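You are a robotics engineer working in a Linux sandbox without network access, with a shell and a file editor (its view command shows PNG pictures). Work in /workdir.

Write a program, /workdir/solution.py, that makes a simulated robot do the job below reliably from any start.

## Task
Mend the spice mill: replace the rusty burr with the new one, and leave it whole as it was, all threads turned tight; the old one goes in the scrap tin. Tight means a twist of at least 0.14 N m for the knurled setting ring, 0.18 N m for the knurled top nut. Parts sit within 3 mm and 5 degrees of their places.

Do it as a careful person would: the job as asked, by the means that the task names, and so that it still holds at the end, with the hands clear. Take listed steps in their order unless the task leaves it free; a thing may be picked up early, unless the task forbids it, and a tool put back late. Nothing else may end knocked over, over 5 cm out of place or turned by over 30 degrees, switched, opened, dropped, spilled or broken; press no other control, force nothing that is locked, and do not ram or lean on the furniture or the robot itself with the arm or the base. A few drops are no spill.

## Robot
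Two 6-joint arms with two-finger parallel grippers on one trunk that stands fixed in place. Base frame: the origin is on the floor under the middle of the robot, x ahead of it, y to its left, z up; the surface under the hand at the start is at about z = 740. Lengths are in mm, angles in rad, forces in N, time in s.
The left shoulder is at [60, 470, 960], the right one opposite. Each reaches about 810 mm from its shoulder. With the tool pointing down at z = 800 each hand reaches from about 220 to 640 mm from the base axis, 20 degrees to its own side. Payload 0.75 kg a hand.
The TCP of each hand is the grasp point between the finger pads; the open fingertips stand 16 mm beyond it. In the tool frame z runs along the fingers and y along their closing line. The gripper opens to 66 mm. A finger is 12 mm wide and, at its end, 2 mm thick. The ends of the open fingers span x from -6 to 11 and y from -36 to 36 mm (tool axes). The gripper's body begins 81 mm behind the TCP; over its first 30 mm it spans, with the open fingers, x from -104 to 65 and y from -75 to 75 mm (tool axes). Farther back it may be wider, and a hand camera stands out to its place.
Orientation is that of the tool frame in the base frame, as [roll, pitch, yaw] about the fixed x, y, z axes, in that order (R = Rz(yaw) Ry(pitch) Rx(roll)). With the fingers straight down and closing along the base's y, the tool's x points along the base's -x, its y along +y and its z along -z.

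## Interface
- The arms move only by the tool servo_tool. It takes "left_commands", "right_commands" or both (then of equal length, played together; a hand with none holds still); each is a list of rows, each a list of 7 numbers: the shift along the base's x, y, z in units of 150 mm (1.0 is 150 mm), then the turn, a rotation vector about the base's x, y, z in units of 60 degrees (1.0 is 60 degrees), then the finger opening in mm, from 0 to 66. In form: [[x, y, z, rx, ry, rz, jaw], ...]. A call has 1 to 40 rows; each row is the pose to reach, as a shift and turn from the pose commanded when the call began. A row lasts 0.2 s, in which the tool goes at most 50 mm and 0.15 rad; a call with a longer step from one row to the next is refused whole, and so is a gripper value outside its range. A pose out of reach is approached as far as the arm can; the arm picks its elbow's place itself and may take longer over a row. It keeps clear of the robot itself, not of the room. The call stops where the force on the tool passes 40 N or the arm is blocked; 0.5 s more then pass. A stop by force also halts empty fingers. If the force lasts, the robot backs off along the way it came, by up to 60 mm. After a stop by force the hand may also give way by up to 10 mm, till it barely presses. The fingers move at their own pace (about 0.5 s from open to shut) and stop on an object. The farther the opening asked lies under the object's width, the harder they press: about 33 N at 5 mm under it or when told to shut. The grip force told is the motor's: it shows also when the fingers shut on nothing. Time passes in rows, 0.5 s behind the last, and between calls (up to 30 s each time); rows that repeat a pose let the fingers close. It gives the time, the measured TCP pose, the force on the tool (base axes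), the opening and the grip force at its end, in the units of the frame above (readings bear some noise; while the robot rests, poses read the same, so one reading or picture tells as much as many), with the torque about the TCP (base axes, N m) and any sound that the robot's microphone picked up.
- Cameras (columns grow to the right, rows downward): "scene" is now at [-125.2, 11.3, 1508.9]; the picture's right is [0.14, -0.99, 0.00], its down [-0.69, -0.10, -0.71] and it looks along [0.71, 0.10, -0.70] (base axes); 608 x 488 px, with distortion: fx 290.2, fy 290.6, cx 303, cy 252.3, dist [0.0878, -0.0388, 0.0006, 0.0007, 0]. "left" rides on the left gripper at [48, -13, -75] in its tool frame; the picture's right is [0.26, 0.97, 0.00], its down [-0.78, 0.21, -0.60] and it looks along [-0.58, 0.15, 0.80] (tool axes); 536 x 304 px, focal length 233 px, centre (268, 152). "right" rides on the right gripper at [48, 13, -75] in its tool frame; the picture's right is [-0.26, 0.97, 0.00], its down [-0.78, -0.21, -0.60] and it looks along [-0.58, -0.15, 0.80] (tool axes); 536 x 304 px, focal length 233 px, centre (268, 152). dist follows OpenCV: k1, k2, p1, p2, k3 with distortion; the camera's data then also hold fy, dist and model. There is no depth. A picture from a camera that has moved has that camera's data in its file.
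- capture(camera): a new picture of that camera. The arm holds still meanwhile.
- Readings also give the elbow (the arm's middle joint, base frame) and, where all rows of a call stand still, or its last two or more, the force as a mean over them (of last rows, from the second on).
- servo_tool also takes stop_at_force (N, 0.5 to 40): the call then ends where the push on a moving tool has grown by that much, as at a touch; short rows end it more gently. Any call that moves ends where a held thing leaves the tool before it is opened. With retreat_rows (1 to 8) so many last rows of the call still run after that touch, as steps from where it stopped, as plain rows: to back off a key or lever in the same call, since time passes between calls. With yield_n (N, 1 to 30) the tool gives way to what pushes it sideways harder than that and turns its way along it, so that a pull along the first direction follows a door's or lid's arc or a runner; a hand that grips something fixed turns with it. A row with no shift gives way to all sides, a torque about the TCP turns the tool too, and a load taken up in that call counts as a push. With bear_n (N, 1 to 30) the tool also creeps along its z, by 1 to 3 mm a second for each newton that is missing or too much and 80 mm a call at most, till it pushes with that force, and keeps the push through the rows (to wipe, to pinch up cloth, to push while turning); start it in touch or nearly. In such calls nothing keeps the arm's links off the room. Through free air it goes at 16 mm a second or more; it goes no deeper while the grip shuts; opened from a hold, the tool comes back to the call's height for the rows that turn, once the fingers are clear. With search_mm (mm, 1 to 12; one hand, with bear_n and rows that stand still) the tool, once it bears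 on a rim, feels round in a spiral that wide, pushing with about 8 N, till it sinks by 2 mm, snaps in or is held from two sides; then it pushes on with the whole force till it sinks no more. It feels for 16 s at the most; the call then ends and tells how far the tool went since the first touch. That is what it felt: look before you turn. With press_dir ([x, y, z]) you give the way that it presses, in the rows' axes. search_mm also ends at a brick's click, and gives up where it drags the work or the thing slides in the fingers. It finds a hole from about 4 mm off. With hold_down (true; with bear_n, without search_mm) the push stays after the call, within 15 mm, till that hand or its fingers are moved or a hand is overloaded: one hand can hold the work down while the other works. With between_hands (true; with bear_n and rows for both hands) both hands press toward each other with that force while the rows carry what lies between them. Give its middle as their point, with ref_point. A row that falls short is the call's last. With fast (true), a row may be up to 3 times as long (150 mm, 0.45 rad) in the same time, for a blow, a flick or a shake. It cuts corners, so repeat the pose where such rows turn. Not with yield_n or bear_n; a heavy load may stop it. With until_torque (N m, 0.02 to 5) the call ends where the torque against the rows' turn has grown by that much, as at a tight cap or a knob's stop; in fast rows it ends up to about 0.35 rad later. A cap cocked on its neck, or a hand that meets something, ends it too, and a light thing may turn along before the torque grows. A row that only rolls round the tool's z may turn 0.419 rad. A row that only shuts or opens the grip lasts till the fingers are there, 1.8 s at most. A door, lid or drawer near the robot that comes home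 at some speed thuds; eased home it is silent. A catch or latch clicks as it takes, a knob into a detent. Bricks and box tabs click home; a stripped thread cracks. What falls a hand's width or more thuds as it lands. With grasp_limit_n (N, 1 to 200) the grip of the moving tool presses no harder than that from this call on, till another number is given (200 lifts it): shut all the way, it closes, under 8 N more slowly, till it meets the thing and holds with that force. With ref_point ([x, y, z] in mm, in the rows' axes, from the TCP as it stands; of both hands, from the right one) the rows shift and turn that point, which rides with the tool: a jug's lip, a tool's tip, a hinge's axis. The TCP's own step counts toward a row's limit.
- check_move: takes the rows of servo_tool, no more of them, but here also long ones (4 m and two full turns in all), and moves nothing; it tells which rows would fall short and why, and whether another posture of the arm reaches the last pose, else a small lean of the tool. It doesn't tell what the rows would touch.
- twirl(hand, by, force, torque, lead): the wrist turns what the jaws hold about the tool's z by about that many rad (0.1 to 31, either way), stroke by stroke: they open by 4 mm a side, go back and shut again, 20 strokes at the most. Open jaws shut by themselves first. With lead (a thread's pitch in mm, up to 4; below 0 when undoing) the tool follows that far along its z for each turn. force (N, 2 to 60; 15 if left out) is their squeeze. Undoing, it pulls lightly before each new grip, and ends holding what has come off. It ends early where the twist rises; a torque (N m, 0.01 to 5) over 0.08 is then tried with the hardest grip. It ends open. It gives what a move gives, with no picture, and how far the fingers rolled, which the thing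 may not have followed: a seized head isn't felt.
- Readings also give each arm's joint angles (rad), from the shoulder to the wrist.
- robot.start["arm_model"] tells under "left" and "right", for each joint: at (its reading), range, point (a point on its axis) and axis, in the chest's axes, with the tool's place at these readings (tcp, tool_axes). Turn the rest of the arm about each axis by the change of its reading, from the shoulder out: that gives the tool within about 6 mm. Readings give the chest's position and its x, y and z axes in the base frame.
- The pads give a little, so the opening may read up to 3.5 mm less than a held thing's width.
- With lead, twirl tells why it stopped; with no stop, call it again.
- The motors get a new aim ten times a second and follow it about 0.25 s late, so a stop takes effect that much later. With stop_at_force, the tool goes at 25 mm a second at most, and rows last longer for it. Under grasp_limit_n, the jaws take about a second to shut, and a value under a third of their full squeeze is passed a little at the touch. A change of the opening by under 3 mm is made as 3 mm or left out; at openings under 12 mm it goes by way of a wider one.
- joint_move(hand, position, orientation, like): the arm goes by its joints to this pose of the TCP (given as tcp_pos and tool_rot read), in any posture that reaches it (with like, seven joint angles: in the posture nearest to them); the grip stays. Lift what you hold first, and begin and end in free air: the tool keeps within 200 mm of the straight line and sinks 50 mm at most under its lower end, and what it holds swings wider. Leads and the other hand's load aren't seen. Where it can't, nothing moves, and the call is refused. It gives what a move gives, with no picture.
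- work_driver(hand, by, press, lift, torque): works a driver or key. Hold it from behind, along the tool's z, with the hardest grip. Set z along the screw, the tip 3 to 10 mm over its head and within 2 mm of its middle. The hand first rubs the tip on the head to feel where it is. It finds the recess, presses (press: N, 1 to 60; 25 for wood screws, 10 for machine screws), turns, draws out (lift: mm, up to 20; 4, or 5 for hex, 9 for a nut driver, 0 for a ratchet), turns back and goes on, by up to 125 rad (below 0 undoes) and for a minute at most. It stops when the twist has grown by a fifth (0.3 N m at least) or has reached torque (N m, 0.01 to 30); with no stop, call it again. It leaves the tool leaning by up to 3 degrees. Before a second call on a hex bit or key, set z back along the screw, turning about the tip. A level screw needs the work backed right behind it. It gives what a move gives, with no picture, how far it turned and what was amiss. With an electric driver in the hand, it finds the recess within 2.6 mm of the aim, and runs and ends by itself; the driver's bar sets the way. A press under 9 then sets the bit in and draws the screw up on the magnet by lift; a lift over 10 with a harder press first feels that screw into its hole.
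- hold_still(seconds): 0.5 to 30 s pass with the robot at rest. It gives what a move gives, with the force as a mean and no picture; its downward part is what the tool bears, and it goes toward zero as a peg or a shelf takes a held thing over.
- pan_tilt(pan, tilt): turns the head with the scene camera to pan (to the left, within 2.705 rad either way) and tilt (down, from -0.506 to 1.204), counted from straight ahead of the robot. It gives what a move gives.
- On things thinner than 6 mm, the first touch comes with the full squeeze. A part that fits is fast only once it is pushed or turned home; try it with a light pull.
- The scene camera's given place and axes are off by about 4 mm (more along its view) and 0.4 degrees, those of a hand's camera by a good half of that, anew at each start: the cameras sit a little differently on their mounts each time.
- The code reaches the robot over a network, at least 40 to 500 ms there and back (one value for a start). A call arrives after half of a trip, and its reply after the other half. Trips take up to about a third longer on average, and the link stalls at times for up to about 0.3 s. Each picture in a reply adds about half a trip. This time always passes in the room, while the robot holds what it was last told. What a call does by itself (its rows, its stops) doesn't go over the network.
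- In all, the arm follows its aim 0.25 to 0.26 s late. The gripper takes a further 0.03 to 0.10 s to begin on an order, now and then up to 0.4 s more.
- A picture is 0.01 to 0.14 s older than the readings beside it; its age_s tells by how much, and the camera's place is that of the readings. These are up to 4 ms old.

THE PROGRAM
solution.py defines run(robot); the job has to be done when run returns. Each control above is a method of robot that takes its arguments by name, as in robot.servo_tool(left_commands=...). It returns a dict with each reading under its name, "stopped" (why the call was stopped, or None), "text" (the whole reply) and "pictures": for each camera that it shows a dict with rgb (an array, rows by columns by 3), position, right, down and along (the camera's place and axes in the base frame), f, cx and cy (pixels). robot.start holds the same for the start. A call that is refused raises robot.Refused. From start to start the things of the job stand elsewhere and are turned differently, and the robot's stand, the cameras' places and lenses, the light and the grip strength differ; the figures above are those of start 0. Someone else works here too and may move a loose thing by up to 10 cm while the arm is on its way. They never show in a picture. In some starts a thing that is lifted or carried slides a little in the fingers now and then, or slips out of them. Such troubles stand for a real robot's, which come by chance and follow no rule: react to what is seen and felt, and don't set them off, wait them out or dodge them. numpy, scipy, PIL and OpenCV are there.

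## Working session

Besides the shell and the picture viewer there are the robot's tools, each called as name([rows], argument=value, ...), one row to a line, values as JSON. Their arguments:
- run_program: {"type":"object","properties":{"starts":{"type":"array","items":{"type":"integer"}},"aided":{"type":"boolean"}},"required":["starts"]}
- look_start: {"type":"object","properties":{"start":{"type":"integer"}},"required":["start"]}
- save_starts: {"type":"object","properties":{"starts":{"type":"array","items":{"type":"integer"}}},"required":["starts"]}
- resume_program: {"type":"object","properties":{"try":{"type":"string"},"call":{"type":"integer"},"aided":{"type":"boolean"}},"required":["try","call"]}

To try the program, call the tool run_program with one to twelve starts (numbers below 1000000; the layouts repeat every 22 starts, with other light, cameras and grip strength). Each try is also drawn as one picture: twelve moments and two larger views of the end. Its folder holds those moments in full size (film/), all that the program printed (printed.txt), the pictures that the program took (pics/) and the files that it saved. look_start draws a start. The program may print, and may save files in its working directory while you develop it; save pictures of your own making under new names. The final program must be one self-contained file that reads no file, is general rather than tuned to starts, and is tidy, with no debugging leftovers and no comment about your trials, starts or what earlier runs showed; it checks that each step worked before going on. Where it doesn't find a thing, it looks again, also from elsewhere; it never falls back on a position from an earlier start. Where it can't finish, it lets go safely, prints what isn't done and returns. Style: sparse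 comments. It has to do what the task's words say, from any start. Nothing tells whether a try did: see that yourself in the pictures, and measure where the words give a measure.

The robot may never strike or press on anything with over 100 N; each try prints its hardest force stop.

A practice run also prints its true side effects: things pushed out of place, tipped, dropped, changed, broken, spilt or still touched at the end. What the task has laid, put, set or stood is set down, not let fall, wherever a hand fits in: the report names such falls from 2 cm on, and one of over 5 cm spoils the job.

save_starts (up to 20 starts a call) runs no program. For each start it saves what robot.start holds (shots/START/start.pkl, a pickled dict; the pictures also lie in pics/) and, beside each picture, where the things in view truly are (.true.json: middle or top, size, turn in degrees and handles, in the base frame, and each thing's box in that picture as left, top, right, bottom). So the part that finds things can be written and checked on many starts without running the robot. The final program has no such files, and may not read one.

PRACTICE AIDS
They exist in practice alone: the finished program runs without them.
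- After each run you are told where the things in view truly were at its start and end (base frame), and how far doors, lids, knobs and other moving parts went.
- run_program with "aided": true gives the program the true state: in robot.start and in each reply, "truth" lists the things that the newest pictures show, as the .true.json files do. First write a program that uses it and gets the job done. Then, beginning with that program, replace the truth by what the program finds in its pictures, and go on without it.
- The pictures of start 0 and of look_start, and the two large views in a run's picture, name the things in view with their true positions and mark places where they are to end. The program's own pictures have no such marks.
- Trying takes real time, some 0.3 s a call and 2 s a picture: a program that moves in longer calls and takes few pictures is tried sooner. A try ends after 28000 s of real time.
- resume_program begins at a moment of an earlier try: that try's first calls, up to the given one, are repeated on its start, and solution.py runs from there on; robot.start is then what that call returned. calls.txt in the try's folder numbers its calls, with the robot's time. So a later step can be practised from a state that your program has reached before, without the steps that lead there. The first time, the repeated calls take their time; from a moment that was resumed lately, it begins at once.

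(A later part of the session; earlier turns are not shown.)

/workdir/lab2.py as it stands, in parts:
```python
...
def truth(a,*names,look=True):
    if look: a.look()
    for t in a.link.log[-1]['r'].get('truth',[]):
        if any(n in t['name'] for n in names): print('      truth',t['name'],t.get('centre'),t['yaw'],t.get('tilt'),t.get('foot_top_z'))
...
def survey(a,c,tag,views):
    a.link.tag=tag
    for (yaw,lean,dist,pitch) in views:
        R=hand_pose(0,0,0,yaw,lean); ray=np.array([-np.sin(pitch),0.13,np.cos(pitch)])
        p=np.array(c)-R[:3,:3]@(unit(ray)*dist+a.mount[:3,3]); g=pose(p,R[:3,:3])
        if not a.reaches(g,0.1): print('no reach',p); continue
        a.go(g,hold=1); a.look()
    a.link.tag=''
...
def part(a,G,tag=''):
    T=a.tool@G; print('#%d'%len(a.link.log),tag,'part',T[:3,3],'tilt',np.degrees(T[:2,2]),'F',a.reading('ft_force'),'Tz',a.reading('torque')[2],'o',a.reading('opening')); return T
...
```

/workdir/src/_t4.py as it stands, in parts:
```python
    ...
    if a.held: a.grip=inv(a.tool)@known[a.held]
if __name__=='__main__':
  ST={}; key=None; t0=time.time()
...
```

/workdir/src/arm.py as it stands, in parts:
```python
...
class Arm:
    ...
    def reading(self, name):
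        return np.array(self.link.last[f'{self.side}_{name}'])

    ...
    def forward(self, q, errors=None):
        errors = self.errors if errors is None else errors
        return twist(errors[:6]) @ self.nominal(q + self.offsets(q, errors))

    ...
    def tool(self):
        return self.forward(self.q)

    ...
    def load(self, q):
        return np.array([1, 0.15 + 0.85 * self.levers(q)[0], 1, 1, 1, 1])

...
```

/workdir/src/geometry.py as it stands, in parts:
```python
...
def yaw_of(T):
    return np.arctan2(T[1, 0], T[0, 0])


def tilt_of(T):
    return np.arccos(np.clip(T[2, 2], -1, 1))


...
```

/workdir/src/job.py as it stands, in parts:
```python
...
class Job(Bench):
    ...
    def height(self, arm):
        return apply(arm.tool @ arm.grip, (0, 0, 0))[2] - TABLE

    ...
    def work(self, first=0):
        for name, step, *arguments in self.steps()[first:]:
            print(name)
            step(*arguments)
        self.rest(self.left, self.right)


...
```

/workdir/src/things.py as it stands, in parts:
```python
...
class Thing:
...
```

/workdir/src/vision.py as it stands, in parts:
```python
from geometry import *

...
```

```bash
cd /workdir/src; cat bench.py job.py
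```

```text
from arm import *

HERE, FAR_LEAN = np.eye(4), 0.4

# Views as lean, roll and the TCP's distance above the thing.
CLOSE_VIEWS = (0.1, -1.1, 55), (0.1, 1.1, 55)
ROUND_VIEWS = ((0.3, 0, 170), (0.25, 0, 70), (0.1, -1.4, 60), (0.1, -2.8, 60), (0.65, -1.0, 90), (0.65, 0.9, 90),
               (0.1, 2.4, 60), (0.1, 1.1, 55))


class Bench:
    """What is where, and the looks that tell."""

    def __init__(self, robot):
        self.link = Link(robot)
        self.left, self.right = Arm(self.link, 'left'), Arm(self.link, 'right')
        self.places = {}
        self.mounted = {part: part.seat for part in (OLD_BURR, HOPPER, RING, CRANK, NUT)}

    def part_model(self, part, height):
        drooping = part is CRANK and self.mounted.get(NUT) != NUT.seat
        return [(DROOPING_CRANK if drooping else part.fitted or part.shape, pose((0, 0, height)))]

    def model(self, thing, without=None):
        parts = [part for part in self.mounted if part is not without] if thing is MILL else []
        return [(thing.shape, HERE)] + [entry for part in parts for entry in self.part_model(part, self.mounted[part])]

    def others(self, pic, thing, arm=None):
        """The rest of what is known to be near the camera's view, in its frame."""
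        view = inv(pic.camera)
        others = [entry for other, T in self.places.items() if other is not thing and other not in self.mounted
                  and other is not (arm and arm.held) for entry in placed(self.model(other), view @ T)]
        if arm and arm.held not in (None, thing):
            others.append((arm.held.shape, inv(arm.lens) @ arm.grip))
        return others

    def rest(self, *arms):
        for arm in arms:
            goal = arm.stance(arm.points[0] * (1, 1, 0) + (280, 70, TABLE + 310))
            if norm(gap(arm.tool, arm.forward(goal))[:3]) > 30:
                arm.travel(goal)

    def scene_search(self, thing):
        """Looks for the thing all over the table with the head's camera."""
        self.rest(self.left, self.right)
        yaws = np.arange(8) * thing.period / 8 if thing.period else (0,)
        for pan, tilt in (None, None), (-0.25, 0.85), (0.35, 0.85):
            if pan:
                self.link.call('pan_tilt', pan=pan, tilt=tilt)
            pic = self.link.capture('scene')
            fit = best_fit(pic, self.model(thing), upright(540, 60, TABLE), np.diag([8, 8, .1, .001, .001, .3]) ** 2,
                           400, yaws, self.others(pic, thing), (3, 2, 2))
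            if fit and fit.likeness > 0.5:
                T = pic.camera @ fit.pose
                self.places[thing] = upright(T[0, 3], T[1, 3], TABLE, yaw_of(T))
                return
        raise Trouble(f'the {thing.name} is not to be seen')

    def view(self, arm, thing, place, lean, roll, distance):
        top = 180 if thing is MILL else thing.height
        goal = arm.stance(place[:3, 3] + (0, 0, top), lean, roll, (-15, 0, distance))
        near = norm(gap(arm.tool, place)[:2]) < 110 and thing is not MILL
        arm.travel(goal, TABLE + 45 if near else TRANSIT, None if arm.held else OPEN)
        return arm.look()

    def sight(self, survey, thing, pic):
        T, spread = survey.expect(pic.q)
        radius, swing = 3 * np.sqrt(np.diag(spread)[[0, 5]]) + (2, 0)
        yaws = np.arange(-min(swing, thing.period / 2), min(swing, thing.period / 2) + 0.01, 0.12) if swing > 0.1 else (0,)
        fit = best_fit(pic, self.model(thing), pic.camera @ T, 4 * spread, radius, yaws,
                       self.others(pic, thing, survey.arm))
        return bool(fit) and fit.likeness > 0.4 and survey.add(pic.q, fit)

    def hand_search(self, arm, thing):
        """Looks round the thing's last known place with the hand's camera."""
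        last = self.places[thing]
        yaws = np.arange(0, thing.period, 0.25) if thing.period else (0,)
        for roll in 0, 2.1, -2.1:
            pic = self.view(arm, thing, last, 0.2, roll, 230 - thing.height / 2)
            fit = best_fit(pic, self.model(thing), last, np.diag([5, 5, 3, .02, .02, .2]) ** 2, 150, yaws,
                           self.others(pic, thing))
            if fit and fit.likeness > 0.45:
                T = pic.camera @ fit.pose
                self.places[thing] = upright(T[0, 3], T[1, 3], last[2, 3], yaw_of(T))
                return
        self.scene_search(thing)

    def locate(self, arm, thing, views, drift=6.0, swing=0.02):
        """Measures the thing's place from the views, searching for it if need be, and returns the pictures."""
        for search in self.hand_search, self.hand_search, None:
            survey = Survey(arm, self.places[thing], (drift, drift, 0.3, 0.001, 0.001, swing))
            pics, spare = [], (len(views) - 2) // 3
            for view in views:
                pic = self.view(arm, thing, survey.place, *view)
                pics += [pic] * self.sight(survey, thing, pic)
                spare -= pic not in pics
                if spare < 0 and pic not in pics:
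                    break
            else:
                T = survey.place
                self.places[thing] = upright(T[0, 3], T[1, 3], self.places[thing][2, 3], yaw_of(T))
                for pic in pics:
                    pic.camera = arm.camera(pic.q, arm.errors)
                return pics
            if search:
                search(arm, thing)
                drift, swing = 10, 0.3
        raise Trouble(f'the {thing.name} could not be measured')

    def measure(self, part, pics, heights, spread, yaws=(0,), shape=None):
        """The likeliest pose of a part on the spindle in the mill's frame, and its likeness."""
        results = []
        for height, yaw in ((height, yaw) for height in heights for yaw in yaws):
            start, fits = upright(0, 0, height, yaw), []
            for pic in pics:
                mill = inv(pic.camera) @ self.places[MILL]
                fit = refine(pic, [(shape or part.fitted or part.shape, HERE)], mill @ start, np.diag(spread) ** 2,
                             placed(self.model(MILL, without=part), mill))
                if fit:
                    fits.append(np.r_[fit.likeness, untwist(inv(mill @ start) @ fit.pose)])
            if fits:
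                mean = np.mean(fits, 0)
                results.append((mean[0], start @ twist(mean[1:])))
        return max(results, key=lambda result: result[0], default=(0, HERE))

    def check_grip(self, arm):
        """Sees how the held part sits in the fingers, and returns the picture."""
        pic, part = arm.look(), arm.held
        axes = block_diag(arm.grip[:3, :3], arm.grip[:3, :3])
        spread = axes.T @ np.diag([2, 0.5, 1.5, 0.01, 0.03, 0.1 * bool(part.period) + 0.001]) ** 2 @ axes
        fits = [refine(pic, [(part.shape, HERE)], inv(arm.lens) @ moved(arm.grip, dx, 0, dz), spread,
                       self.others(pic, part, arm)) for dx in (0, -3, 3) for dz in (0, 4)]
        fit = max(filter(None, fits), key=lambda fit: fit.likeness, default=None)
        if fit and fit.likeness > 0.3:
            arm.grip = arm.lens @ fit.pose
        return pic

    def free_spot(self, part, arms, yaw=0.0):
        """A place on the bare table, near the mill, that the arms reach; yaw counts from the first arm's bearing."""
        middles, room = bare_table(self.link.capture('scene'))
        yaws = yaw + arms[0].bearing(middles.T)
        feet = middles - part.middle * np.c_[np.cos(yaws), np.sin(yaws), 0 * yaws]
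        for other, T in self.places.items():
            if other is not part and other not in self.mounted:
                room = np.minimum(room, norm(middles - apply(T, (other.middle, 0, 0)), axis=1) - other.radius)
        to_mill = norm(feet - self.places[MILL][:3, 3], axis=1)
        cost = to_mill + 3 * np.maximum(part.radius + 65 - room, 0) + 10 * np.maximum(part.berth - to_mill, 0)
        for arm in arms:
            reach = norm((feet - arm.points[0])[:, :2], axis=1)
            farthest = 545 + 290 * (FAR_LEAN if arm is self.right else part.lean)
            cost += 10 * abs(reach - np.clip(reach, 320, farthest))
        cost[(room < part.radius + 25) | (middles[:, 0] < 275 + part.radius)] = np.inf
        best = cost.argmin()
        if cost[best] > 900:
            raise Trouble(f'there is no room for the {part.name}')
        return upright(*feet[best], yaws[best])
from bench import *

STROKE, SLACK = 2.7, 19


class Job(Bench):
    def steps(self):
        steps = [('find the mill, the tray and the tin', self.overview), ('find the new burr', self.find_spare),
                 ('measure the mill', self.measure_mill)]
        steps += [(f'take off the {part.name}', self.take_off, part) for part in (NUT, CRANK, RING, HOPPER, OLD_BURR)]
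        steps += [('put the rusty burr in the scrap tin', self.scrap), ('fetch the new burr', self.fetch)]
        steps += [(f'fit the {part.name}', self.put_on, part) for part in (NEW_BURR, HOPPER, RING, CRANK, NUT)]
        return steps + [('set the crank straight', self.straighten)]

    def overview(self):
        for thing in MILL, TRAY, TIN:
            self.scene_search(thing)

    def find_spare(self):
        self.locate(self.right, TRAY, ROUND_VIEWS, swing=0.15)
        self.places[NEW_BURR] = moved(self.places[TRAY], dz=FLOOR)
        self.locate(self.right, NEW_BURR, CLOSE_VIEWS)
        self.rest(self.right)

    def measure_mill(self):
        self.locate(self.left, MILL, ROUND_VIEWS, swing=1.1)
        self.places[HANDOVER] = self.free_spot(OLD_BURR, (self.left, self.right))

    # Gripping and letting go

    def roll_for(self, arm, part, place, back=None):
        """The wrist's roll for gripping a part, such that it can also be held at the pose back."""
        if not part.period:
            return 0.0
        rolls = np.array([[wrap(yaw_of(T) + flip - arm.bearing(T[:3, 3])) for T in (place, place if back is None else back)]
                          for flip in (0, np.pi)])
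        return rolls[abs(rolls).max(1).argmin(), 0]

    def gripping(self, arm, part, place, roll, lean=None):
        return arm.stance(apply(place, (0, 0, part.grip - 10)), part.lean if lean is None else lean, roll, (0, 0, 10))

    def holding(self, arm, place, roll=None):
        """The stance that holds the part upright at the place, turned like it unless a roll is given."""
        mouth = (0, 0, arm.held.bore)
        if roll is None:
            turn = yaw_of(arm.tool @ arm.grip) - arm.bearing((arm.tool @ arm.grip)[:3, 3]) - arm.q[5]
            roll = wrap(yaw_of(place) - arm.bearing(place[:3, 3]) - turn) if arm.held.period else 0.0
        return arm.stance(apply(place, mouth), arm.lean, np.clip(roll, -2.95, 2.95), apply(arm.grip, mouth))

    def shut_on(self, arm, part, place, goal):
        arm.settle(goal, (0, 0, 10))
        if norm(gap(arm.tool, arm.forward(goal))[:3]) > 6:
            raise Trouble(f'the fingers did not get round the {part.name}')
        arm.relax(jaw=0)
        if abs(arm.reading('opening') - part.width) > 3:
            raise Trouble(f'the fingers missed the {part.name}')
        arm.held, arm.grip, arm.lean = part, inv(arm.tool) @ place, arm.lean_of(goal)
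        arm.grip[1, 3] = 0

    def grasp(self, arm, part, place, roll, lean=None):
        goal = self.gripping(arm, part, place, roll, lean)
        arm.travel(goal, TRANSIT if part in self.mounted else place[2, 3] + part.height + 25, part.width + SLACK)
        self.shut_on(arm, part, place, goal)

    def release(self, arm):
        part, arm.held = arm.held, None
        arm.relax(jaw=part.width + SLACK)

    def pick(self, arm, part, lean=None):
        self.rest(*(other for other in self.link.arms if other is not arm))
        roll = self.roll_for(arm, part, self.places[part], self.places[MILL])
        self.locate(arm, part, ((0.1, roll, 200), (0.1, roll, 45)), drift=8, swing=0.08)
        self.grasp(arm, part, self.places[part], self.roll_for(arm, part, self.places[part], self.places[MILL]), lean)
        arm.rise()

    def bears(self, arm, goal):
        lag = arm.tool[2, 3] - arm.forward(goal)[2, 3]
        return lag > 3.5 or lag > 0.5 and arm.reading('ft_force')[2] > 4

    def set_down(self, arm, place):
        part = arm.held
        arm.travel(self.holding(arm, moved(place, dz=18)))
        self.check_grip(arm)
        for depth in 1, 4, 8, 12:
            goal = self.holding(arm, moved(place, dz=-depth))
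            arm.go(goal, 25, free=False)
            if self.bears(arm, goal):
                break
        T = arm.tool @ arm.grip
        if abs(T[2, 3] - place[2, 3]) > 10:
            raise Trouble(f'the {part.name} did not come to rest where it should')
        self.places[part] = upright(T[0, 3], T[1, 3], place[2, 3], yaw_of(T))
        self.release(arm)
        self.locate(arm, part, ((arm.lean, arm.q[5], 45),), drift=3, swing=0.05)

    def lay_aside(self, arm):
        part, T = arm.held, arm.tool @ arm.grip
        arms = [arm]
        if part in (OLD_BURR, NEW_BURR):
            self.places.pop(HANDOVER, None)
            arms = self.link.arms
        self.set_down(arm, self.free_spot(part, arms, yaw_of(T) - arm.bearing(T[:3, 3])))

    # Work at the mill

    def on_mill(self, height):
        return moved(self.places[MILL], dz=height)

    def height(self, arm):
        return apply(arm.tool @ arm.grip, (0, 0, 0))[2] - TABLE

    def regrip(self, part, roll):
        self.release(self.left)
        self.left.roll(roll)
        place = self.on_mill(self.mounted[part])
        self.shut_on(self.left, part, place, self.gripping(self.left, part, place, roll))

    def comes_loose(self):
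        """Pulls lightly at the held part, and goes back if it stays."""
        arm = self.left
        aim, z = arm.aim, arm.tool[2, 3]
        arm.go(arm.raised(arm.q, 7), 20, free=False)
        if arm.tool[2, 3] > z + 3.5:
            return True
        arm.send([aim])
        return False

    def unscrew(self, part):
        arm, top = self.left, part.seat + part.thread
        self.grasp(arm, part, self.on_mill(self.mounted[part]), -STROKE)
        for _ in range(16):
            arm.roll(STROKE)
            self.mounted[part] = min(self.mounted[part] + part.pitch * STROKE / np.pi, top)
            if self.mounted[part] == top and self.comes_loose():
                return
            self.regrip(part, -STROKE)
        raise Trouble(f'the {part.name} does not come loose')

    def lift_off(self):
        arm = self.left
        part = arm.held
        arm.go(self.holding(arm, self.on_mill(TIP - part.bore + 10), arm.q[5]), 70, free=False)
        self.mounted.pop(part, None)
        self.places[part] = self.places[MILL]
        arm.rise()

    def take_off(self, part):
        arm = self.left
        if part in self.mounted:
            self.locate(arm, MILL, CLOSE_VIEWS[::-1], drift=3)
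            if part.pitch:
                self.unscrew(part)
            else:
                place = self.on_mill(self.mounted[part])
                self.grasp(arm, part, place, self.roll_for(arm, part, place))
            self.lift_off()
            self.lay_aside(arm)

    def scrap(self):
        arm = self.right
        self.scene_search(TIN)
        self.locate(arm, TIN, ((FAR_LEAN, 0, 190), (FAR_LEAN, 0, 90)), drift=10, swing=0.15)
        self.pick(arm, OLD_BURR, FAR_LEAN)
        self.set_down(arm, moved(self.places[TIN], dz=FLOOR))

    def fetch(self):
        self.pick(self.right, NEW_BURR, FAR_LEAN)
        self.lay_aside(self.right)
        self.rest(self.right)
        self.locate(self.left, MILL, CLOSE_VIEWS, drift=3)

    def thread_on(self):
        """Lowers the held part over the spindle's tip and past its shoulder."""
        arm = self.left
        part, roll = arm.held, STROKE if arm.held.pitch else None
        entry, rest = TIP - part.bore, part.seat + part.thread
        ledge = entry if part is NUT else SHOULDER - part.bore

        def at(height):
            return self.holding(arm, self.on_mill(height), roll)

        arm.travel(at(entry + 30))
        self.check_grip(arm)
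        arm.go(at(entry + 5), 60)
        arm.settle(at(entry + 5), apply(arm.grip, (0, 0, part.bore)), across=0.8, along=2.5)
        self.mounted[part] = rest
        if part is not NUT:
            arm.go(at(ledge + 4), 20, free=False)
        arm.go(at(ledge - 10), 20, free=False)
        for _ in range(3):
            if self.height(arm) < ledge - (3 if part is NUT else 5.5):
                break
            arm.send([arm.aim] * 3, bear_n=6, search_mm=4, press_dir=[0, 0, -1])
        else:
            raise Trouble(f'the {part.name} does not go on the spindle')
        arm.go(at(rest - 5), 50, free=False)
        if abs(self.height(arm) - rest + 1) > 4:
            raise Trouble(f'the {part.name} does not reach its seat')

    def screw_down(self, part):
        arm = self.left
        arm.roll(-STROKE, 0.3)
        if self.comes_loose():
            raise Trouble(f'the {part.name} has not caught its thread')
        free, turned_from = [], STROKE
        for _ in range(16):
            self.mounted[part] = max(self.mounted[part] - part.pitch * (turned_from - arm.q[5]) / 2 / np.pi, part.seat)
            if arm.q[5] < -1.2:
                self.regrip(part, STROKE)
            turned_from = arm.q[5]
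            if arm.roll(-STROKE, 0.3, until_torque=0.1):
                free.append(float(arm.reading('torque')[2]))
            elif self.tighten(part, np.clip(np.mean(free or [0.07]), 0.04, 0.1)):
                self.mounted[part] = part.seat
                return
        raise Trouble(f'the {part.name} does not get tight')

    def tighten(self, part, friction):
        """Turns on in small steps till the twist is safely over what is asked."""
        arm, twists = self.left, [0]
        if arm.q[5] < -1.2:
            self.regrip(part, STROKE)
        for _ in range(12):
            arm.roll(arm.aim[5] - 0.11)
            twists.append(arm.reading('torque')[2] - friction)
            if np.mean(twists[-2:]) > part.torque + 0.07:
                return True
        return np.mean(sorted(twists)[-3:]) > part.torque + 0.02

    def put_on(self, part):
        arm = self.left
        self.pick(arm, part)
        self.thread_on()
        if part.pitch:
            self.screw_down(part)
        self.release(arm)
        pics = self.locate(arm, MILL, CLOSE_VIEWS, drift=3)
        likeness, T = self.measure(part, pics, (part.seat, part.seat + 6), (0.5, 0.5, 4, 0.02, 0.02, 0.05))

    def straighten(self):
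        arm = self.left
        for _ in range(4):
            pics = self.locate(arm, MILL, CLOSE_VIEWS, drift=3, swing=0.002)
            _, T = self.measure(CRANK, pics, (CRANK.seat,), (0.3, 0.3, 0.5, 0.005, 0.005, 0.08), (-0.08, 0, 0.08))
            if abs(yaw_of(T)) < 0.035:
                return
            knob = self.on_mill(CRANK.seat) @ upright(0, 0, 0, -0.2 * yaw_of(T)) @ pose((-80, 0, 24))
            goal = arm.stance(knob[:3, 3], 0, self.roll_for(arm, CRANK, knob), (0, 0, 10))
            arm.travel(goal, jaw=52)
            arm.settle(goal, (0, 0, 10))
            arm.relax(jaw=0)
            arm.relax(jaw=52)

    def recover(self):
        pass

    def work(self, first=0):
        for name, step, *arguments in self.steps()[first:]:
            print(name)
            step(*arguments)
        self.rest(self.left, self.right)


def run(robot):
    Job(robot).work()
```

```bash
cd /workdir; ls; cat solution.py | head -40; cat src/devkit.py; sed -n 1,80p lab2.py; ls runs; ls runs/015*; head -c 1500 shots/0/pics/*scene*.true.json
```

```text
__pycache__
arm.py
dev.py
errfit.py
lab.py
lab2.py
mkdata.py
mont.py
old
pics
plot.py
pmodels.py
runs
sfm.py
shapefit.py
shapes.py
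shots
solution.py
src
start0
t1.py
t10.py
t2.py
t3.py
t4.py
t5.py
t6.py
t7.py
t8.py
t9.py
tmp
vis.py
import sys,time; sys.path.insert(0,'/workdir')
from lab2 import *
def run(robot):
    L,a,r,(x,y,yaw)=setup(robot); x,y=457.2,97.6
    a.anchor(); a.look(); g=np.radians(104)
    a.go(hand_pose(x,y,950,-0.5)); L.tag='ringback'; a.look(); a.go(hand_pose(313,240,930,g)); L.tag='crankpre'
    a.go(hand_pose(313,240,800,g)); a.look(); L.tag=''
    G=fetch(a,312.5,239.5,759.5,g,40,np.radians(-76)); H=inv(G); L.tag='crankheld'; truth(a,'crank')
    a.go(upright(312,240,925,yaw)@H); a.look(); a.go(upright(x,y,920,yaw)@H); part(a,G,'over'); truth(a,'crank','body'); L.tag=''
    peck(a,G,x,y,901,yaw); truth(a,'crank','body')
    a.go(upright(x,y,888,yaw)@H,speed=20,free=False); part(a,G,'seated'); truth(a,'crank','body')
    relax(a,jaw=40); a.go(hand_pose(x,y,950,g)); L.tag='crankback'; truth(a,'crank','body'); L.tag=''
    a.go(hand_pose(328,379,950,0.0)); a.go(hand_pose(327,380,800,0.0)); L.tag='nutpre'; a.look()
    G=fetch(a,327,380,760,0.0,44,0); H=inv(G); L.tag='nutheld'; truth(a,'nut')
    a.go(upright(328,379,930,0)@H); a.look(); a.go(upright(x,y,925,0)@H); a.look(); roll(a,2.7); w=yaw_of(a.tool); part(a,G,'over'); truth(a,'nut'); L.tag=''
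    peck(a,G,x,y,912.5,w,depth=7); truth(a,'nut','crank','body')
    for i in range(12):
        done=roll(a,-2.7,until_torque=0.1); st(a,'turned'); truth(a,'nut','crank')
        if not done: break
        relax(a,jaw=42); roll(a,2.7,step=0.34); a.send([a.aim],jaw=0)
    for i in range(30):
        if a.aim[5]<-2.9: relax(a,jaw=42); roll(a,2); a.send([a.aim],jaw=0)
        roll(a,a.aim[5]-0.15,hold=1); print('j6 %.3f lag %.0f Tz'%(a.q[5],1000*(a.aim-a.q)[5]),a.reading('torque')[2],end=' '); a.look(); print([(t['yaw'],t['tilt']) for t in L.log[-1]['r']['truth'] if any(k in t['name'] for k in('nut','crank','body'))])
        if 'crack' in L.log[-2]['r']['text']: break
    relax(a,jaw=44); truth(a,'nut','body','crank'); a.go(moved(a.tool,dz=50))
    L.save()
import sys,glob,json,pickle,time
sys.path.insert(0,'/workdir/src')
from things import *
np.set_printoptions(precision=2,suppress=True,linewidth=180)
def show(rgb,ptsets=(),S=3,g=0.7):
    im=cv2.resize((255*(rgb[...,::-1]/255.)**g).astype(np.uint8),None,fx=S,fy=S,interpolation=cv2.INTER_CUBIC)
    cols=[(0,255,0),(255,0,255),(255,255,0),(0,0,255),(0,255,255),(255,128,0)]
    for i,P in enumerate(ptsets):
        for u in P:
            if np.all(np.abs(u)<5000): cv2.circle(im,(int((u[0]+.5)*S),int((u[1]+.5)*S)),1,cols[i%6],-1)
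    return im
def crop(pic,ptsets,centre,half=100,S=4,g=0.7,flip=True):
    im=show(pic.rgb,ptsets,S,g); im=np.pad(im,((half*S,half*S),(half*S,half*S),(0,0)))
    c=(np.clip(centre,0,pic.size-1).astype(int)+half)*S
    im=im[c[1]-half*S:c[1]+half*S,c[0]-half*S:c[0]+half*S]
    return np.ascontiguousarray(im[::-1,::-1] if flip else im)
def grid(ims,cols,out='/workdir/tmp/m.png'):
    ims=list(ims); h=max(i.shape[0] for i in ims); w=max(i.shape[1] for i in ims)
    ims=[np.pad(i,((0,h-i.shape[0]),(0,w-i.shape[1]),(0,0))) for i in ims]
    while len(ims)%cols: ims.append(ims[0]*0)
    cv2.imwrite(out,np.vstack([np.hstack(ims[i:i+cols]) for i in range(0,len(ims),cols)]))
def label(im,t):
    im=np.ascontiguousarray(im); cv2.putText(im,t,(4,14),0,0.5,(0,0,0),3); cv2.putText(im,t,(4,14),0,0.5,(0,255,255)); return im
def truth0(s):
    T={}
    for c in ['scene','left','right']:
        for th in json.load(open(f'/workdir/shots/{s%22}/pics/000_{c}.true.json'))['things']: T[th['name']]=th
    return T
import pickle, time, numpy as np
from arm import *
np.set_printoptions(precision=2,suppress=True,linewidth=200)
class LogLink(Link):
    def __init__(s,robot): super().__init__(robot); s.log=[]; s.tag=''
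    def call(s,name,**kw):
        t0=time.time(); r=super().call(name,**kw); wall=time.time()-t0
        s.log.append(dict(name=name,kw=kw,r=r,last={k:v for k,v in s.last.items() if k not in('pictures','truth')},tag=s.tag,wall=wall,aims=[getattr(a,'aim',None) for a in s.arms]))
        for l in r['text'].split('\n'):
            if l and name!='capture' and not any(l.startswith(k) for k in ('time','left_','right_','chest','head pan','left joints allow','right joints allow')): print('    >',l)
        return r
    def save(s,**kw): pickle.dump(dict(log=s.log,model=s.robot.start.get('arm_model'),**kw),open('log.pkl','wb'))
def setup(robot):
    if 'arm_model' not in robot.start: robot.start['arm_model']=pickle.load(open('/workdir/shots/1/start.pkl','rb'))['arm_model']
    L=LogLink(robot); l,r=Arm(L,'left'),Arm(L,'right'); L.arms=[l,r]
    p,l.errors,place=pickle.load(open('/workdir/tmp/fit1.pkl','rb'))
    return L,l,r,place
def st(a,tag='',goal=None):
    T=a.tool; r=a.link.last
    print('#%d'%len(a.link.log),tag,'t %.1f'%r['time'],'p',T[:3,3],'tilt',np.degrees(T[:2,2]),'yaw %.1f'%np.degrees(np.arctan2(-T[1,0],-T[0,0])),'F',a.reading('ft_force'),'T',a.reading('torque'),'o',a.reading('opening'),a.reading('finger_force'))
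def truth(a,*names,look=True):
    if look: a.look()
    for t in a.link.log[-1]['r'].get('truth',[]):
        if any(n in t['name'] for n in names): print('      truth',t['name'],t.get('centre'),t['yaw'],t.get('tilt'),t.get('foot_top_z'))
def yaw_of(T): return np.arctan2(-T[1,0],-T[0,0])
def roll(a,to,step=0.3,**kw):
    aim=a.aim.copy(); aim[5]=to; n=int(abs(to-a.aim[5])/step)+1
    return a.send([a.aim+(aim-a.aim)*(k+1)/n for k in range(n)],**kw)
def unscrew(a,x,y,z,jaw,names,lead=1.0):
    for i in range(30):
        roll(a,-2.7,jaw=jaw); a.settle(hand_pose(x,y,z,yaw_of(a.tool)),across=0.7)
        a.send([a.aim],jaw=0,hold=1); z0=a.tool[2,3]
        roll(a,2.7); st(a,'turned'); truth(a,*names)
        keep=a.aim.copy(); z1=a.tool[2,3]
        a.go(moved(a.tool,dz=7),speed=20,free=False); rise=a.tool[2,3]-z1; print('   rise %.1f'%rise,a.reading('ft_force'))
        if rise>3.5: return
        a.send([keep]); a.send([a.aim],jaw=jaw,hold=1); z+=lead*0.86
def survey(a,c,tag,views):
    a.link.tag=tag
    for (yaw,lean,dist,pitch) in views:
        R=hand_pose(0,0,0,yaw,lean); ray=np.array([-np.sin(pitch),0.13,np.cos(pitch)])
        p=np.array(c)-R[:3,:3]@(unit(ray)*dist+a.mount[:3,3]); g=pose(p,R[:3,:3])
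        if not a.reaches(g,0.1): print('no reach',p); continue
        a.go(g,hold=1); a.look()
    a.link.tag=''
def relax(a,**kw):
    a.send([a.aim_for(a.q)],hold=1,**kw)
def pick(a,x,y,z,yaw,jaw,above=25):
    a.go(hand_pose(x,y,z+above,yaw),jaw=jaw); a.settle(hand_pose(x,y,z+above,yaw),across=1.2,along=4,tries=2)
    a.go(hand_pose(x,y,z+1,yaw),speed=40); n=a.settle(hand_pose(x,y,z,yaw),across=0.6,along=1.0); st(a,'at(%d)'%n)
    relax(a); a.send([a.aim],jaw=0,hold=1); st(a,'shut')
def put(a,x,y,z,yaw,jaw,names):
    a.go(hand_pose(x,y,z+12,yaw)); a.settle(hand_pose(x,y,z+10,yaw),across=3,along=4,tries=2); st(a,'over'); truth(a,*names)
    a.go(hand_pose(x,y,z-1.5,yaw),speed=15,free=False); st(a,'down'); relax(a); st(a,'relaxed'); truth(a,*names)
    a.send([a.aim],jaw=jaw,hold=1); st(a,'open'); a.go(moved(a.tool,dz=45),speed=60); a.send([a.aim],jaw=66); truth(a,*names)
def around(a,c,tag,yaw=-0.5,d=130):
    survey(a,c,tag,[(yaw,0,d,0.45),(yaw+1.2,0,d,0.45),(yaw-1,0,d+10,0.6),(yaw,0.5,d,0.5),(yaw-1,0.6,d,0.5)])

def push(a,dz,hold=2,**kw):
    q=a.q.copy(); q[1]+=dz/a.chain(q)[1][2,1]; way=np.zeros(6); way[1]=-np.sign(dz)
    z=a.tool[2,3]; aim=a.aim_for(q,way); a.send([(a.aim_for(a.q,way)+aim)/2,aim],hold=hold,**kw); return a.tool[2,3]-z
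def wiggle(a,tip,size=4.0,n=12,spin=0.0):
    base=a.aim.copy(); T=a.tool@pose(tip)
    J=np.array([gap(T,a.forward(a.q+1e-4*e)@pose(tip))[:2] for e in np.eye(6)[3:5]]).T*1e4
    aims=[]
    for k in range(n):
        d=size*(0.4+0.6*k/(n-1))*np.array([np.cos(2.4*k),np.sin(2.4*k)]); aim=base.copy(); aim[3:5]+=np.linalg.solve(J,d); aim[5]+=spin*(-1)**k; aims+=[aim,aim]
    z=a.tool[2,3]; a.send(aims+[base]); return a.tool[2,3]-z
def part(a,G,tag=''):
    T=a.tool@G; print('#%d'%len(a.link.log),tag,'part',T[:3,3],'tilt',np.degrees(T[:2,2]),'F',a.reading('ft_force'),'Tz',a.reading('torque')[2],'o',a.reading('opening')); return T
def grip_pose(x,y,z,yaw,lean=0): return hand_pose(x,y,z,yaw,lean)@pose((0,0,-10))
def peck(a,G,x,y,z,yaw,depth=6,tries=8):
    H=inv(G); bias=np.zeros(2)
    for k in range(tries):
        X,Y=np.array([x,y])+bias
        a.go(upright(X,Y,z+5,yaw)@H,upright(X,Y,z+5,yaw)@H,upright(X,Y,z-depth,yaw)@H,speed=20,free=False)
        T=part(a,G,'peck %d'%k)
        if T[2,3]<z-2.2: return True
        bias+=0.6*(np.array([x,y])-T[:2,3])
def search(a,G,n=6):
003_start1
004_start1
005_start1
006_start1
006_start11
006_start3
007_start3
008_start1
009_start1
010_start1
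011_start1
012_start1
013_start1
014_start1
015_start1
calls.txt
film
film.png
log.pkl
pics
printed.txt
solution.py
{"time_s": 0.0, "things": [{"name": "spice mill body", "centre": [511.0, 243.0, 826.0], "size": [132.0, 133.0, 172.0], "yaw": -152.0, "tilt": 0, "foot_top_z": [740.0, 912.0], "box": [240, 253, 280, 291]}, {"name": "new burr", "centre": [437.0, -10.0, 761.0], "size": [46.0, 46.0, 34.0], "yaw": -116.0, "tilt": 0, "foot_top_z": [744.0, 778.0], "box": [327, 292, 340, 308]}, {"name": "mill hopper", "centre": [512.0, 243.0, 850.0], "size": [104.0, 104.0, 56.0], "yaw": -152.0, "tilt": 0, "foot_top_z": [822.0, 878.0], "box": [240, 237, 274, 269]}, {"name": "mill crank", "centre": [547.0, 261.0, 907.0], "size": [103.0, 23.0, 33.0], "yaw": -152.0, "tilt": 0, "foot_top_z": [890.0, 923.0], "box": [245, 219, 260, 247]}, {"name": "knurled setting ring", "centre": [512.0, 243.0, 884.0], "size": [36.0, 36.0, 12.0], "yaw": -152.0, "tilt": 0, "foot_top_z": [878.0, 890.0], "box": [250, 242, 262, 251]}, {"name": "knurled top nut", "centre": [512.0, 243.0, 910.0], "size": [26.0, 26.0, 18.0], "yaw": -152.0, "tilt": 0, "foot_top_z": [901.0, 920.0], "box": [251, 236, 260, 245]}, {"name": "rusty burr", "centre": [512.0, 243.0, 827.0], "size": [46.0, 46.0, 34.0], "yaw": -152.0, "tilt": 0, "foot_top_z": [810.0, 844.0]}, {"name": "scrap tin", "top": [614.0, -81.0, 744.0], "size": [114.0, 104.0], "yaw": -111.0}, {"name": "spare part tray", "centre": [437.0, -10.0, 746.0], "size": [100.0, 100.0, 12.0], "yaw": -116.0, "tilt": 0, "foot_top_z": [740.0, 752.0], "box": [313, 284, 354, 319]}]}
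```

```bash
cd /workdir; head -8 runs/015_start1/calls.txt | cut -c1-200; tail -3 runs/015_start1/calls.txt | cut -c1-200; ls runs/015_start1/pics | head -8; df -h /workdir | tail -1; du -sh runs; grep -n Refused -r *.py src/*.py | head; cat runs/015_start1/pics/$(ls runs/015_start1/pics | grep json | head -1) | head -c 700
```

```text
1 2.2 s servo_tool
2 6.0 s servo_tool
3 6.9 s joint_move
4 8.6 s servo_tool
5 9.8 s servo_tool
6 11.1 s servo_tool
7 13.1 s servo_tool
8 14.4 s servo_tool
764 1094.3 s servo_tool
765 1094.5 s capture
766 1095.5 s servo_tool
694_left.json
694_left.png
696_left.json
696_left.png
699_left.json
699_left.png
704_left.json
704_left.png
/dev/vda        252G  1.9G   80G   3% /
304M	runs
src/_t2.py:5:    class Refused(Exception): pass
src/_t3.py:4:    class Refused(Exception): pass
src/_t4.py:6:    class Refused(Exception): pass
src/arm.py:31:        except self.robot.Refused as refusal:
{"position": [426.4, 139.5, 1027.3], "right": [0.7064, 0.706, -0.0501], "down": [0.584, -0.5415, 0.6048], "along": [0.3998, -0.4565, -0.7948], "f": 232.9, "cx": 268.0, "cy": 152.0, "age_s": 0.126}
```

```bash
cd /workdir; mkdir -p old/lab1; mv solution.py old/lab1/solution_lab.py; 
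cat > src/build.py <<'EOF'
import re,sys
ORDER=['geometry','vision','things','arm','bench','job']
def source():
    out=[]
    for name in ORDER:
        t=open(f'/workdir/src/{name}.py').read()
        if name!='geometry':
            t=re.sub(r'^from \w+ import \*\n','',t,count=1)
        out.append(t.strip('\n'))
    text=out[0]
    for t in out[1:]: text+='\n\n\n'+t
    return text+'\n'
if __name__=='__main__':
    text=source()
    if len(sys.argv)>1:
        text+='\n\n'+open('/workdir/src/devtail.py').read()
        for a in sys.argv[2:]: text+='\n'+a+'\n'
    open('/workdir/solution.py','w').write(text)
    compile(text,'solution.py','exec'); print(len(text.split('\n')),'lines')
EOF
cat > src/devtail.py <<'EOF'
# ---------------- dev tail ----------------
import pickle, time, io, traceback, os, sys
np.set_printoptions(precision=2, suppress=True, linewidth=200)
RESUME = None
STOP = None
THINGS = {t.name: t for t in list(globals().values()) if isinstance(t, Thing)}
TRUE = {'mill': 'spice mill body', 'tray': 'spare part tray', 'scrap tin': 'scrap tin', 'rusty burr': 'rusty burr', 'new burr': 'new burr',
        'hopper': 'mill hopper', 'setting ring': 'knurled setting ring', 'crank': 'mill crank', 'top nut': 'knurled top nut'}
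class D:
    n = 0; truth = {}; fits = []; log = None; job = None; t0 = time.time(); depth = 0
def say(*a):
    print('  #%d %.0fs' % (D.n, D.job.link.last['time'] if D.job else 0), *a)
def tr(thing):
    t = D.truth.get(TRUE.get(thing.name))
    if not t: return ''
    n, t = t
    c = t.get('centre') or t.get('top')
    return 'TRUE#%d %s foot %s yaw %s tilt %s' % (n, c[:2], t.get('foot_top_z', [0])[0], t['yaw'], t.get('tilt'))
def fmt(T): return '[%.1f %.1f %.1f] yaw %.1f tilt %.1f' % (*T[:3, 3], np.degrees(yaw_of(T)), np.degrees(tilt_of(T)))
CLASSES = {c.__name__: c for c in list(globals().values()) if isinstance(c, type) and c.__module__ == Thing.__module__}
class P(pickle.Pickler):
    def persistent_id(s, o):
        if isinstance(o, Thing): return ('thing', o.name)
        if isinstance(o, type) and o.__name__ in CLASSES and CLASSES[o.__name__] is o: return ('class', o.__name__)
        if o is getattr(D, 'robot', D): return ('robot', '')
class U(pickle.Unpickler):
    def persistent_load(s, k): return {'thing': THINGS.get(k[1]), 'class': CLASSES.get(k[1]), 'robot': getattr(D, 'robot', None)}[k[0]]
def snap(tag):
    last = D.job.link.last
    D.job.link.last = {k: v for k, v in last.items() if k != 'pictures'}
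    with open('snap_%04d_%s.pkl' % (D.n, tag), 'wb') as f: P(f).dump((D.n, D.job))
    D.job.link.last = last
def wrap_method(cls, name, after=None, before=None):
    if not hasattr(cls, name): return
    inner = getattr(cls, name)
    def outer(self, *a, **k):
        if before: before(self, *a, **k)
        r = inner(self, *a, **k)
        if after: after(self, r, *a, **k)
        return r
    setattr(cls, name, outer)
def after_call(self, r, name, **kw):
    D.n += 1
    for t in r.get('truth', []) if name == 'capture' else []: D.truth[t['name']] = (D.n, t)
    L = self.last
    rows = kw.get('left_commands') or kw.get('right_commands') or []
    side = 'right' if 'right_commands' in kw or kw.get('hand') == 'right' or kw.get('camera') == 'right' else 'left'
    arm = [a for a in self.arms if a.side == side]
    opts = {k: v for k, v in kw.items() if 'commands' not in k and k not in ('position', 'orientation', 'like')}
    extra = [l for l in r['text'].split('\n') if l and name != 'capture' and not any(l.startswith(k) for k in ('time', 'left_', 'right_', 'chest', 'head pan', 'left joints allow', 'right joints allow'))]
    if arm:
        a = arm[0]
        print(D.n, '%.1f' % L['time'], name[:5], side[0], len(rows), opts or '', 'p', a.tool[:3, 3].round(1), 'j6 %.2f' % a.q[5], 'F', a.reading('ft_force'), 'Tz', a.reading('torque')[2], 'o', a.reading('opening'), *extra, file=D.log, flush=True)
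    for l in extra:
        if any(k in l.lower() for k in ('sound', 'left the tool', 'thud', 'crack', 'blocked', 'force on', 'reach')): say('>', l[:200])
wrap_method(Link, 'call', after_call)
def after_look(self, pic): pic.n = D.n
wrap_method(Arm, 'look', after_look)
_refine = refine
def after_scene(self, r, thing): say('scene', thing.name, fmt(self.places[thing]), tr(thing))
wrap_method(Bench, 'scene_search', after_scene)
wrap_method(Bench, 'hand_search', lambda self, r, arm, thing: say('hand search', thing.name, fmt(self.places[thing]), tr(thing)))
wrap_method(Bench, 'locate', lambda self, r, arm, thing, *a, **k: say('located', thing.name, fmt(self.places[thing]), tr(thing)))
_best = best_fit
def best_fit(pic, model, T, spread, radius, yaws, others=(), *a, **k):
    t0 = time.process_time(); fit = _best(pic, model, T, spread, radius, yaws, others, *a, **k)
    D.fits.append((D.n, pic.camera, None if not fit else (fit.pose, fit.likeness), [(s.bands, s.boxes, at) for s, at in model], [(s.bands, s.boxes, at) for s, at in others]))
    print('    fit', 'r %.0f yaws %d cpu %.1f' % (radius, len(yaws), time.process_time() - t0), fit and ('like %.2f share %.2f n %d' % (fit.likeness, fit.share, fit.count), fmt(pic.camera @ fit.pose)), file=D.log, flush=True)
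    D.fit = fit
    return fit
def after_sight(self, r, survey, thing, pic):
    if not r: say('NOT sighted', thing.name, D.fit and 'like %.2f' % D.fit.likeness)
    print('    sight', r, 'misfit %.1f' % survey.misfit, file=D.log)
wrap_method(Bench, 'sight', after_sight)
def before_grip(self, arm, *a, **k): D.grip = arm.grip.copy()
wrap_method(Bench, 'check_grip', lambda self, r, arm, *a, **k: say('grip', arm.held and arm.held.name, 'shift', arm.grip[:3, 3] - D.grip[:3, 3], 'turn', np.degrees(gap(D.grip, arm.grip)[3:]), 'now', fmt(arm.tool @ arm.grip), arm.held and tr(arm.held)), before_grip)
wrap_method(Bench, 'measure', lambda self, r, part, *a, **k: say('measure', part.name, 'like %.2f' % r[0], fmt(r[1]), tr(part)))
wrap_method(Bench, 'free_spot', lambda self, r, part, *a, **k: say('spot', part.name, fmt(r)))
wrap_method(Job, 'shut_on', lambda self, r, arm, part, place, goal: print('    shut miss', gap(arm.tool, arm.forward(goal))[:3], file=D.log))
wrap_method(Job, 'thread_on', lambda self, r, *a: say('threaded on, height %.1f' % self.height(self.left)))
wrap_method(Job, 'tighten', lambda self, r, part, *a: say('tighten', part.name, r, a))
wrap_method(Job, 'comes_loose', lambda self, r, *a: say('loose', r))
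wrap_method(Job, 'recover', None, lambda self, *a: say('RECOVER', traceback.format_exc().strip().split('\n')[-1]))
_steps = Job.steps
def steps(self):
    def wrapped(i, step):
        def f(*a):
            if STOP is not None and i >= STOP: raise SystemExit
            snap('step%02d' % i); say('== step', i, step.__name__, *[getattr(x, 'name', x) for x in a], 'wall %.0f' % (time.time() - D.t0))
            print('== step', i, file=D.log)
            return step(*a)
        return f
    return [(name, wrapped(i, step), *a) for i, (name, step, *a) in enumerate(_steps(self))]
Job.steps = steps
def run(robot):
    D.robot, D.log = robot, open('log.txt', 'w')
    first = 0
    try:
        if RESUME:
            D.n, D.job = U(open(RESUME, 'rb')).load(); first = int(RESUME[-6:-4])
        else:
            D.job = Job(robot)
        D.job.work(first)
    except SystemExit:
        pass
    except Exception:
        traceback.print_exc(file=sys.stdout)
    say('end, wall %.0f' % (time.time() - D.t0))
    pickle.dump(D.fits, open('fits.pkl', 'wb'))
EOF
cat > src/_smoke.py <<'EOF'
import pickle,sys,os,importlib.util
os.makedirs('/workdir/tmp/smoke',exist_ok=True); os.chdir('/workdir/tmp/smoke')
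spec=importlib.util.spec_from_file_location('solution','/workdir/solution.py'); m=importlib.util.module_from_spec(spec); spec.loader.exec_module(m)
class R:
    class Refused(Exception): pass
    start=pickle.load(open('/workdir/shots/1/start.pkl','rb'))
    def servo_tool(s,**k): return dict(s.start,stopped=None,text='')
    joint_move=capture=pan_tilt=hold_still=servo_tool
m.run(R())
EOF
python src/build.py dev && python src/_smoke.py 2>&1 | tail -20
```

```text
1246 lines
  #3 0s scene mill [453.0 100.2 740.0] yaw -79.9 tilt 0.0 
  #6 0s scene tray [390.2 -65.6 740.0] yaw 83.2 tilt 0.0 
Traceback (most recent call last):
  File "/workdir/solution.py", line 1239, in run
    D.job.work(first)
    ~~~~~~~~~~^^^^^^^
  File "/workdir/solution.py", line 1129, in work
    step(*arguments)
    ~~~~^^^^^^^^^^^^
  File "/workdir/solution.py", line 1227, in f
    return step(*a)
  File "/workdir/solution.py", line 886, in overview
    self.scene_search(thing)
    ~~~~~~~~~~~~~~~~~^^^^^^^
  File "/workdir/solution.py", line 1174, in outer
    r = inner(self, *a, **k)
  File "/workdir/solution.py", line 770, in scene_search
    raise Trouble(f'the {thing.name} is not to be seen')
solution.Trouble: the scrap tin is not to be seen
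  #13 0s end, wall 5
```

run_program(starts=[1], aided=true)

```text
start 1: the program ran to its end; ended at 21 s after 12 calls; force stops 0; side effects: none; picture: runs/016_start1/film.png
truly, at the start (base frame, mm): spice mill body middle [456.0, 97.0, 826.0], turned -78.0 degrees; new burr middle [387.0, -68.0, 761.0], turned -97.0 degrees; mill hopper middle [457.0, 97.0, 850.0], turned -78.0 degrees; mill crank middle [449.0, 136.0, 907.0], turned -78.0 degrees; knurled setting ring middle [457.0, 97.0, 884.0], turned -78.0 degrees; knurled top nut middle [457.0, 97.0, 910.0], turned -78.0 degrees; rusty burr middle [457.0, 97.0, 827.0], turned -78.0 degrees; scrap tin top [601.0, -96.0, 744.0], turned -104.0 degrees; spare part tray middle [387.0, -68.0, 746.0], turned -97.0 degrees; small yellow t-shirt middle [562.0, 541.0, 774.0], its own corners (two of the hem, then the upper outer ends) [[562.0, 472.0, 742.0], [562.0, 529.0, 741.0], [656.0, 570.0, 741.0], [480.0, 482.0, 745.0]], the middle of its top edge [567.0, 632.0, 741.0], 21% lying open
truly, at the end (base frame, mm): spice mill body middle [456.0, 97.0, 826.0], turned -78.0 degrees; new burr middle [387.0, -68.0, 761.0], turned -97.0 degrees; mill hopper middle [457.0, 97.0, 850.0], turned -78.0 degrees; mill crank middle [449.0, 136.0, 907.0], turned -78.0 degrees; knurled setting ring middle [457.0, 97.0, 884.0], turned -78.0 degrees; knurled top nut middle [457.0, 97.0, 910.0], turned -78.0 degrees; rusty burr middle [457.0, 97.0, 827.0], turned -78.0 degrees; scrap tin top [601.0, -96.0, 744.0], turned -104.0 degrees; spare part tray middle [387.0, -68.0, 746.0], turned -97.0 degrees; scrap tin middle [601.0, -96.0, 755.0], turned -104.0 degrees; small yellow t-shirt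 middle [562.0, 541.0, 774.0], its own corners (two of the hem, then the upper outer ends) [[562.0, 472.0, 742.0], [562.0, 529.0, 741.0], [656.0, 570.0, 741.0], [480.0, 482.0, 745.0]], the middle of its top edge [567.0, 632.0, 741.0], 21% lying open
find the mill, the tray and the tin
  #0 0s == step 0 overview wall 0
  #3 7s scene mill [453.1 100.4 740.0] yaw -79.8 tilt 0.0 TRUE#3 [456.0, 97.0] foot 740.0 yaw -78.0 tilt 0
  #4 7s scene tray [389.7 -65.6 740.0] yaw -7.1 tilt 0.0 
  #5 7s scene scrap tin [622.6 -96.7 740.0] yaw 78.4 tilt 0.0 TRUE#5 [601.0, -96.0] foot 0 yaw -104.0 tilt None
find the new burr
  #5 7s == step 1 find_spare wall 12
Traceback (most recent call last):
  File "solution.py", line 1239, in run
    D.job.work(first)
    ~~~~~~~~~~^^^^^^^
  File "solution.py", line 1129, in work
    step(*arguments)
    ~~~~^^^^^^^^^^^^
  File "solution.py", line 1227, in f
    return step(*a)
  File "solution.py", line 889, in find_spare
    self.locate(self.right, TRAY, ROUND_VIEWS, swing=0.15)
    ~~~~~~~~~~~^^^^^^^^^^^^^^^^^^^^^^^^^^^^^^^^^^^^^^^^^^^
  File "solution.py", line 1174, in outer
    r = inner(self, *a, **k)
  File "solution.py", line 807, in locate
    pic = self.view(arm, thing, survey.place, *view)
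  File "solution.py", line 774, in view
    goal = arm.stance(place[:3, 3] + (0, 0, top), lean, roll, (-15, 0, distance))
  File "solution.py", line 540, in stance
    raise Trouble(f'the {self.side} arm does not reach {np.round(point)}')
<run_path>.Trouble: the right arm does not reach [389. -65. 774.]
  #12 21s end, wall 26
```

```bash
cd /workdir; cat runs/016_start1/log.txt | cut -c1-220; python - <<'EOF'
import pickle,numpy as np
s=pickle.load(open('/workdir/shots/1/start.pkl','rb'))
for side in ('left','right'):
    m=s['arm_model'][side]; print(side, np.round(m['range'],2).tolist()); print(np.round(m['axis'],2).tolist()); print(np.round(m['point']).tolist(), m['at'])
EOF
```

```text
== step 0
1 3.0 servo l 12  p [ 340.1  539.8 1048.9] j6 -0.00 F [2.  0.9 0.9] Tz -0.02 o 66.0
2 6.7 servo r 15  p [ 338.9 -398.7 1050. ] j6 0.01 F [2.8 1.1 1.2] Tz -0.02 o 66.0
3 6.7 captu l 0 {'camera': 'scene'} p [ 339.6  539.7 1048.6] j6 -0.00 F [1.5 0.7 0.5] Tz -0.02 o 66.0
    fit r 400 yaws 8 cpu 1.5 ('like 0.91 share 0.94 n 93', '[453.1 100.4 740.0] yaw -79.8 tilt 0.0')
4 6.7 captu l 0 {'camera': 'scene'} p [ 339.6  539.7 1048.6] j6 -0.00 F [1.5 0.7 0.5] Tz -0.02 o 66.0
    fit r 400 yaws 8 cpu 0.8 ('like 0.89 share 0.88 n 49', '[389.7 -65.6 740.0] yaw -7.1 tilt 0.0')
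5 6.7 captu l 0 {'camera': 'scene'} p [ 339.6  539.7 1048.6] j6 -0.00 F [1.5 0.7 0.5] Tz -0.02 o 66.0
    fit r 400 yaws 8 cpu 0.9 ('like 0.66 share 0.63 n 60', '[622.6 -96.7 740.0] yaw 78.4 tilt 0.0')
== step 1
6 12.7 servo r 8  p [ 349.3 -116.4  957.7] j6 -0.00 F [-1.2 -1.4 -0.8] Tz -0.05 o 66.0
7 13.7 servo r 2  p [ 348.8 -118.   930.5] j6 0.00 F [0.3 0.6 0. ] Tz -0.02 o 66.0
8 13.7 captu r 0 {'camera': 'right'} p [ 348.8 -118.   930.5] j6 0.00 F [0.3 0.6 0. ] Tz -0.02 o 66.0
    fit r 82 yaws 9 cpu 1.9 ('like 0.78 share 0.76 n 136', '[392.6 -66.8 738.8] yaw -9.7 tilt 0.9')
    sight True misfit 0.4
9 17.0 servo r 3  p [370.8 -89.3 838.3] j6 0.00 F [-2.3 -1.3  0. ] Tz -0.02 o 66.0
10 17.0 captu r 0 {'camera': 'right'} p [370.8 -89.3 838.3] j6 0.00 F [-2.3 -1.3  0. ] Tz -0.02 o 66.0
    fit r 9 yaws 1 cpu 0.1 ('like 0.77 share 0.83 n 172', '[387.7 -64.5 740.9] yaw -8.8 tilt 0.5')
    sight True misfit 1.8
11 20.6 servo r 13  p [373.3 -63.2 831.3] j6 1.44 F [-1.4 -2.4 -0.2] Tz 0.02 o 66.0
12 20.6 captu r 0 {'camera': 'right'} p [373.3 -63.2 831.3] j6 1.44 F [-1.4 -2.4 -0.2] Tz 0.02 o 66.0
    fit r 15 yaws 1 cpu 0.1 ('like 0.82 share 0.83 n 176', '[385.3 -66.9 740.2] yaw -9.5 tilt 1.3')
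    sight True misfit 5.6
left [[-3.05, 3.05], [-1.82, 1.22], [0.0, 0.0], [0.03, 3.11], [-3.05, 3.05], [-1.83, 2.2], [-3.05, 3.05]]
[[0.0, 0.0, -1.0], [-0.75, 0.66, 0.0], [0.0, 0.0, 0.0], [-0.75, 0.66, 0.0], [-0.66, -0.75, -0.01], [-0.75, 0.66, 0.0], [0.02, 0.02, 1.0]]
[[60.0, 470.0, -48.0], [60.0, 470.0, 0.0], [60.0, 470.0, 0.0], [106.0, 521.0, 298.0], [238.0, 671.0, 300.0], [304.0, 746.0, 301.0], [302.0, 744.0, 196.0]] [-0.84561, 0.03019, 0.00017, 1.53118, -0.00175, 1.60727, -0.84439]
right [[-3.05, 3.05], [-1.82, 1.22], [0.0, 0.0], [0.03, 3.11], [-3.05, 3.05], [-1.83, 2.2], [-3.05, 3.05]]
[[0.0, 0.0, 1.0], [-0.87, 0.49, 0.0], [0.0, 0.0, 0.0], [-0.87, 0.49, 0.0], [0.48, 0.86, 0.17], [-0.87, 0.49, 0.0], [-0.01, -0.02, -1.0]]
[[60.0, -470.0, -48.0], [60.0, -470.0, 0.0], [60.0, -470.0, 0.0], [137.0, -331.0, 261.0], [233.0, -159.0, 294.0], [281.0, -72.0, 311.0], [280.0, -74.0, 206.0]] [1.06395, 0.35029, 0.0, 1.05366, 0.00105, 1.75859, 1.05819]
```

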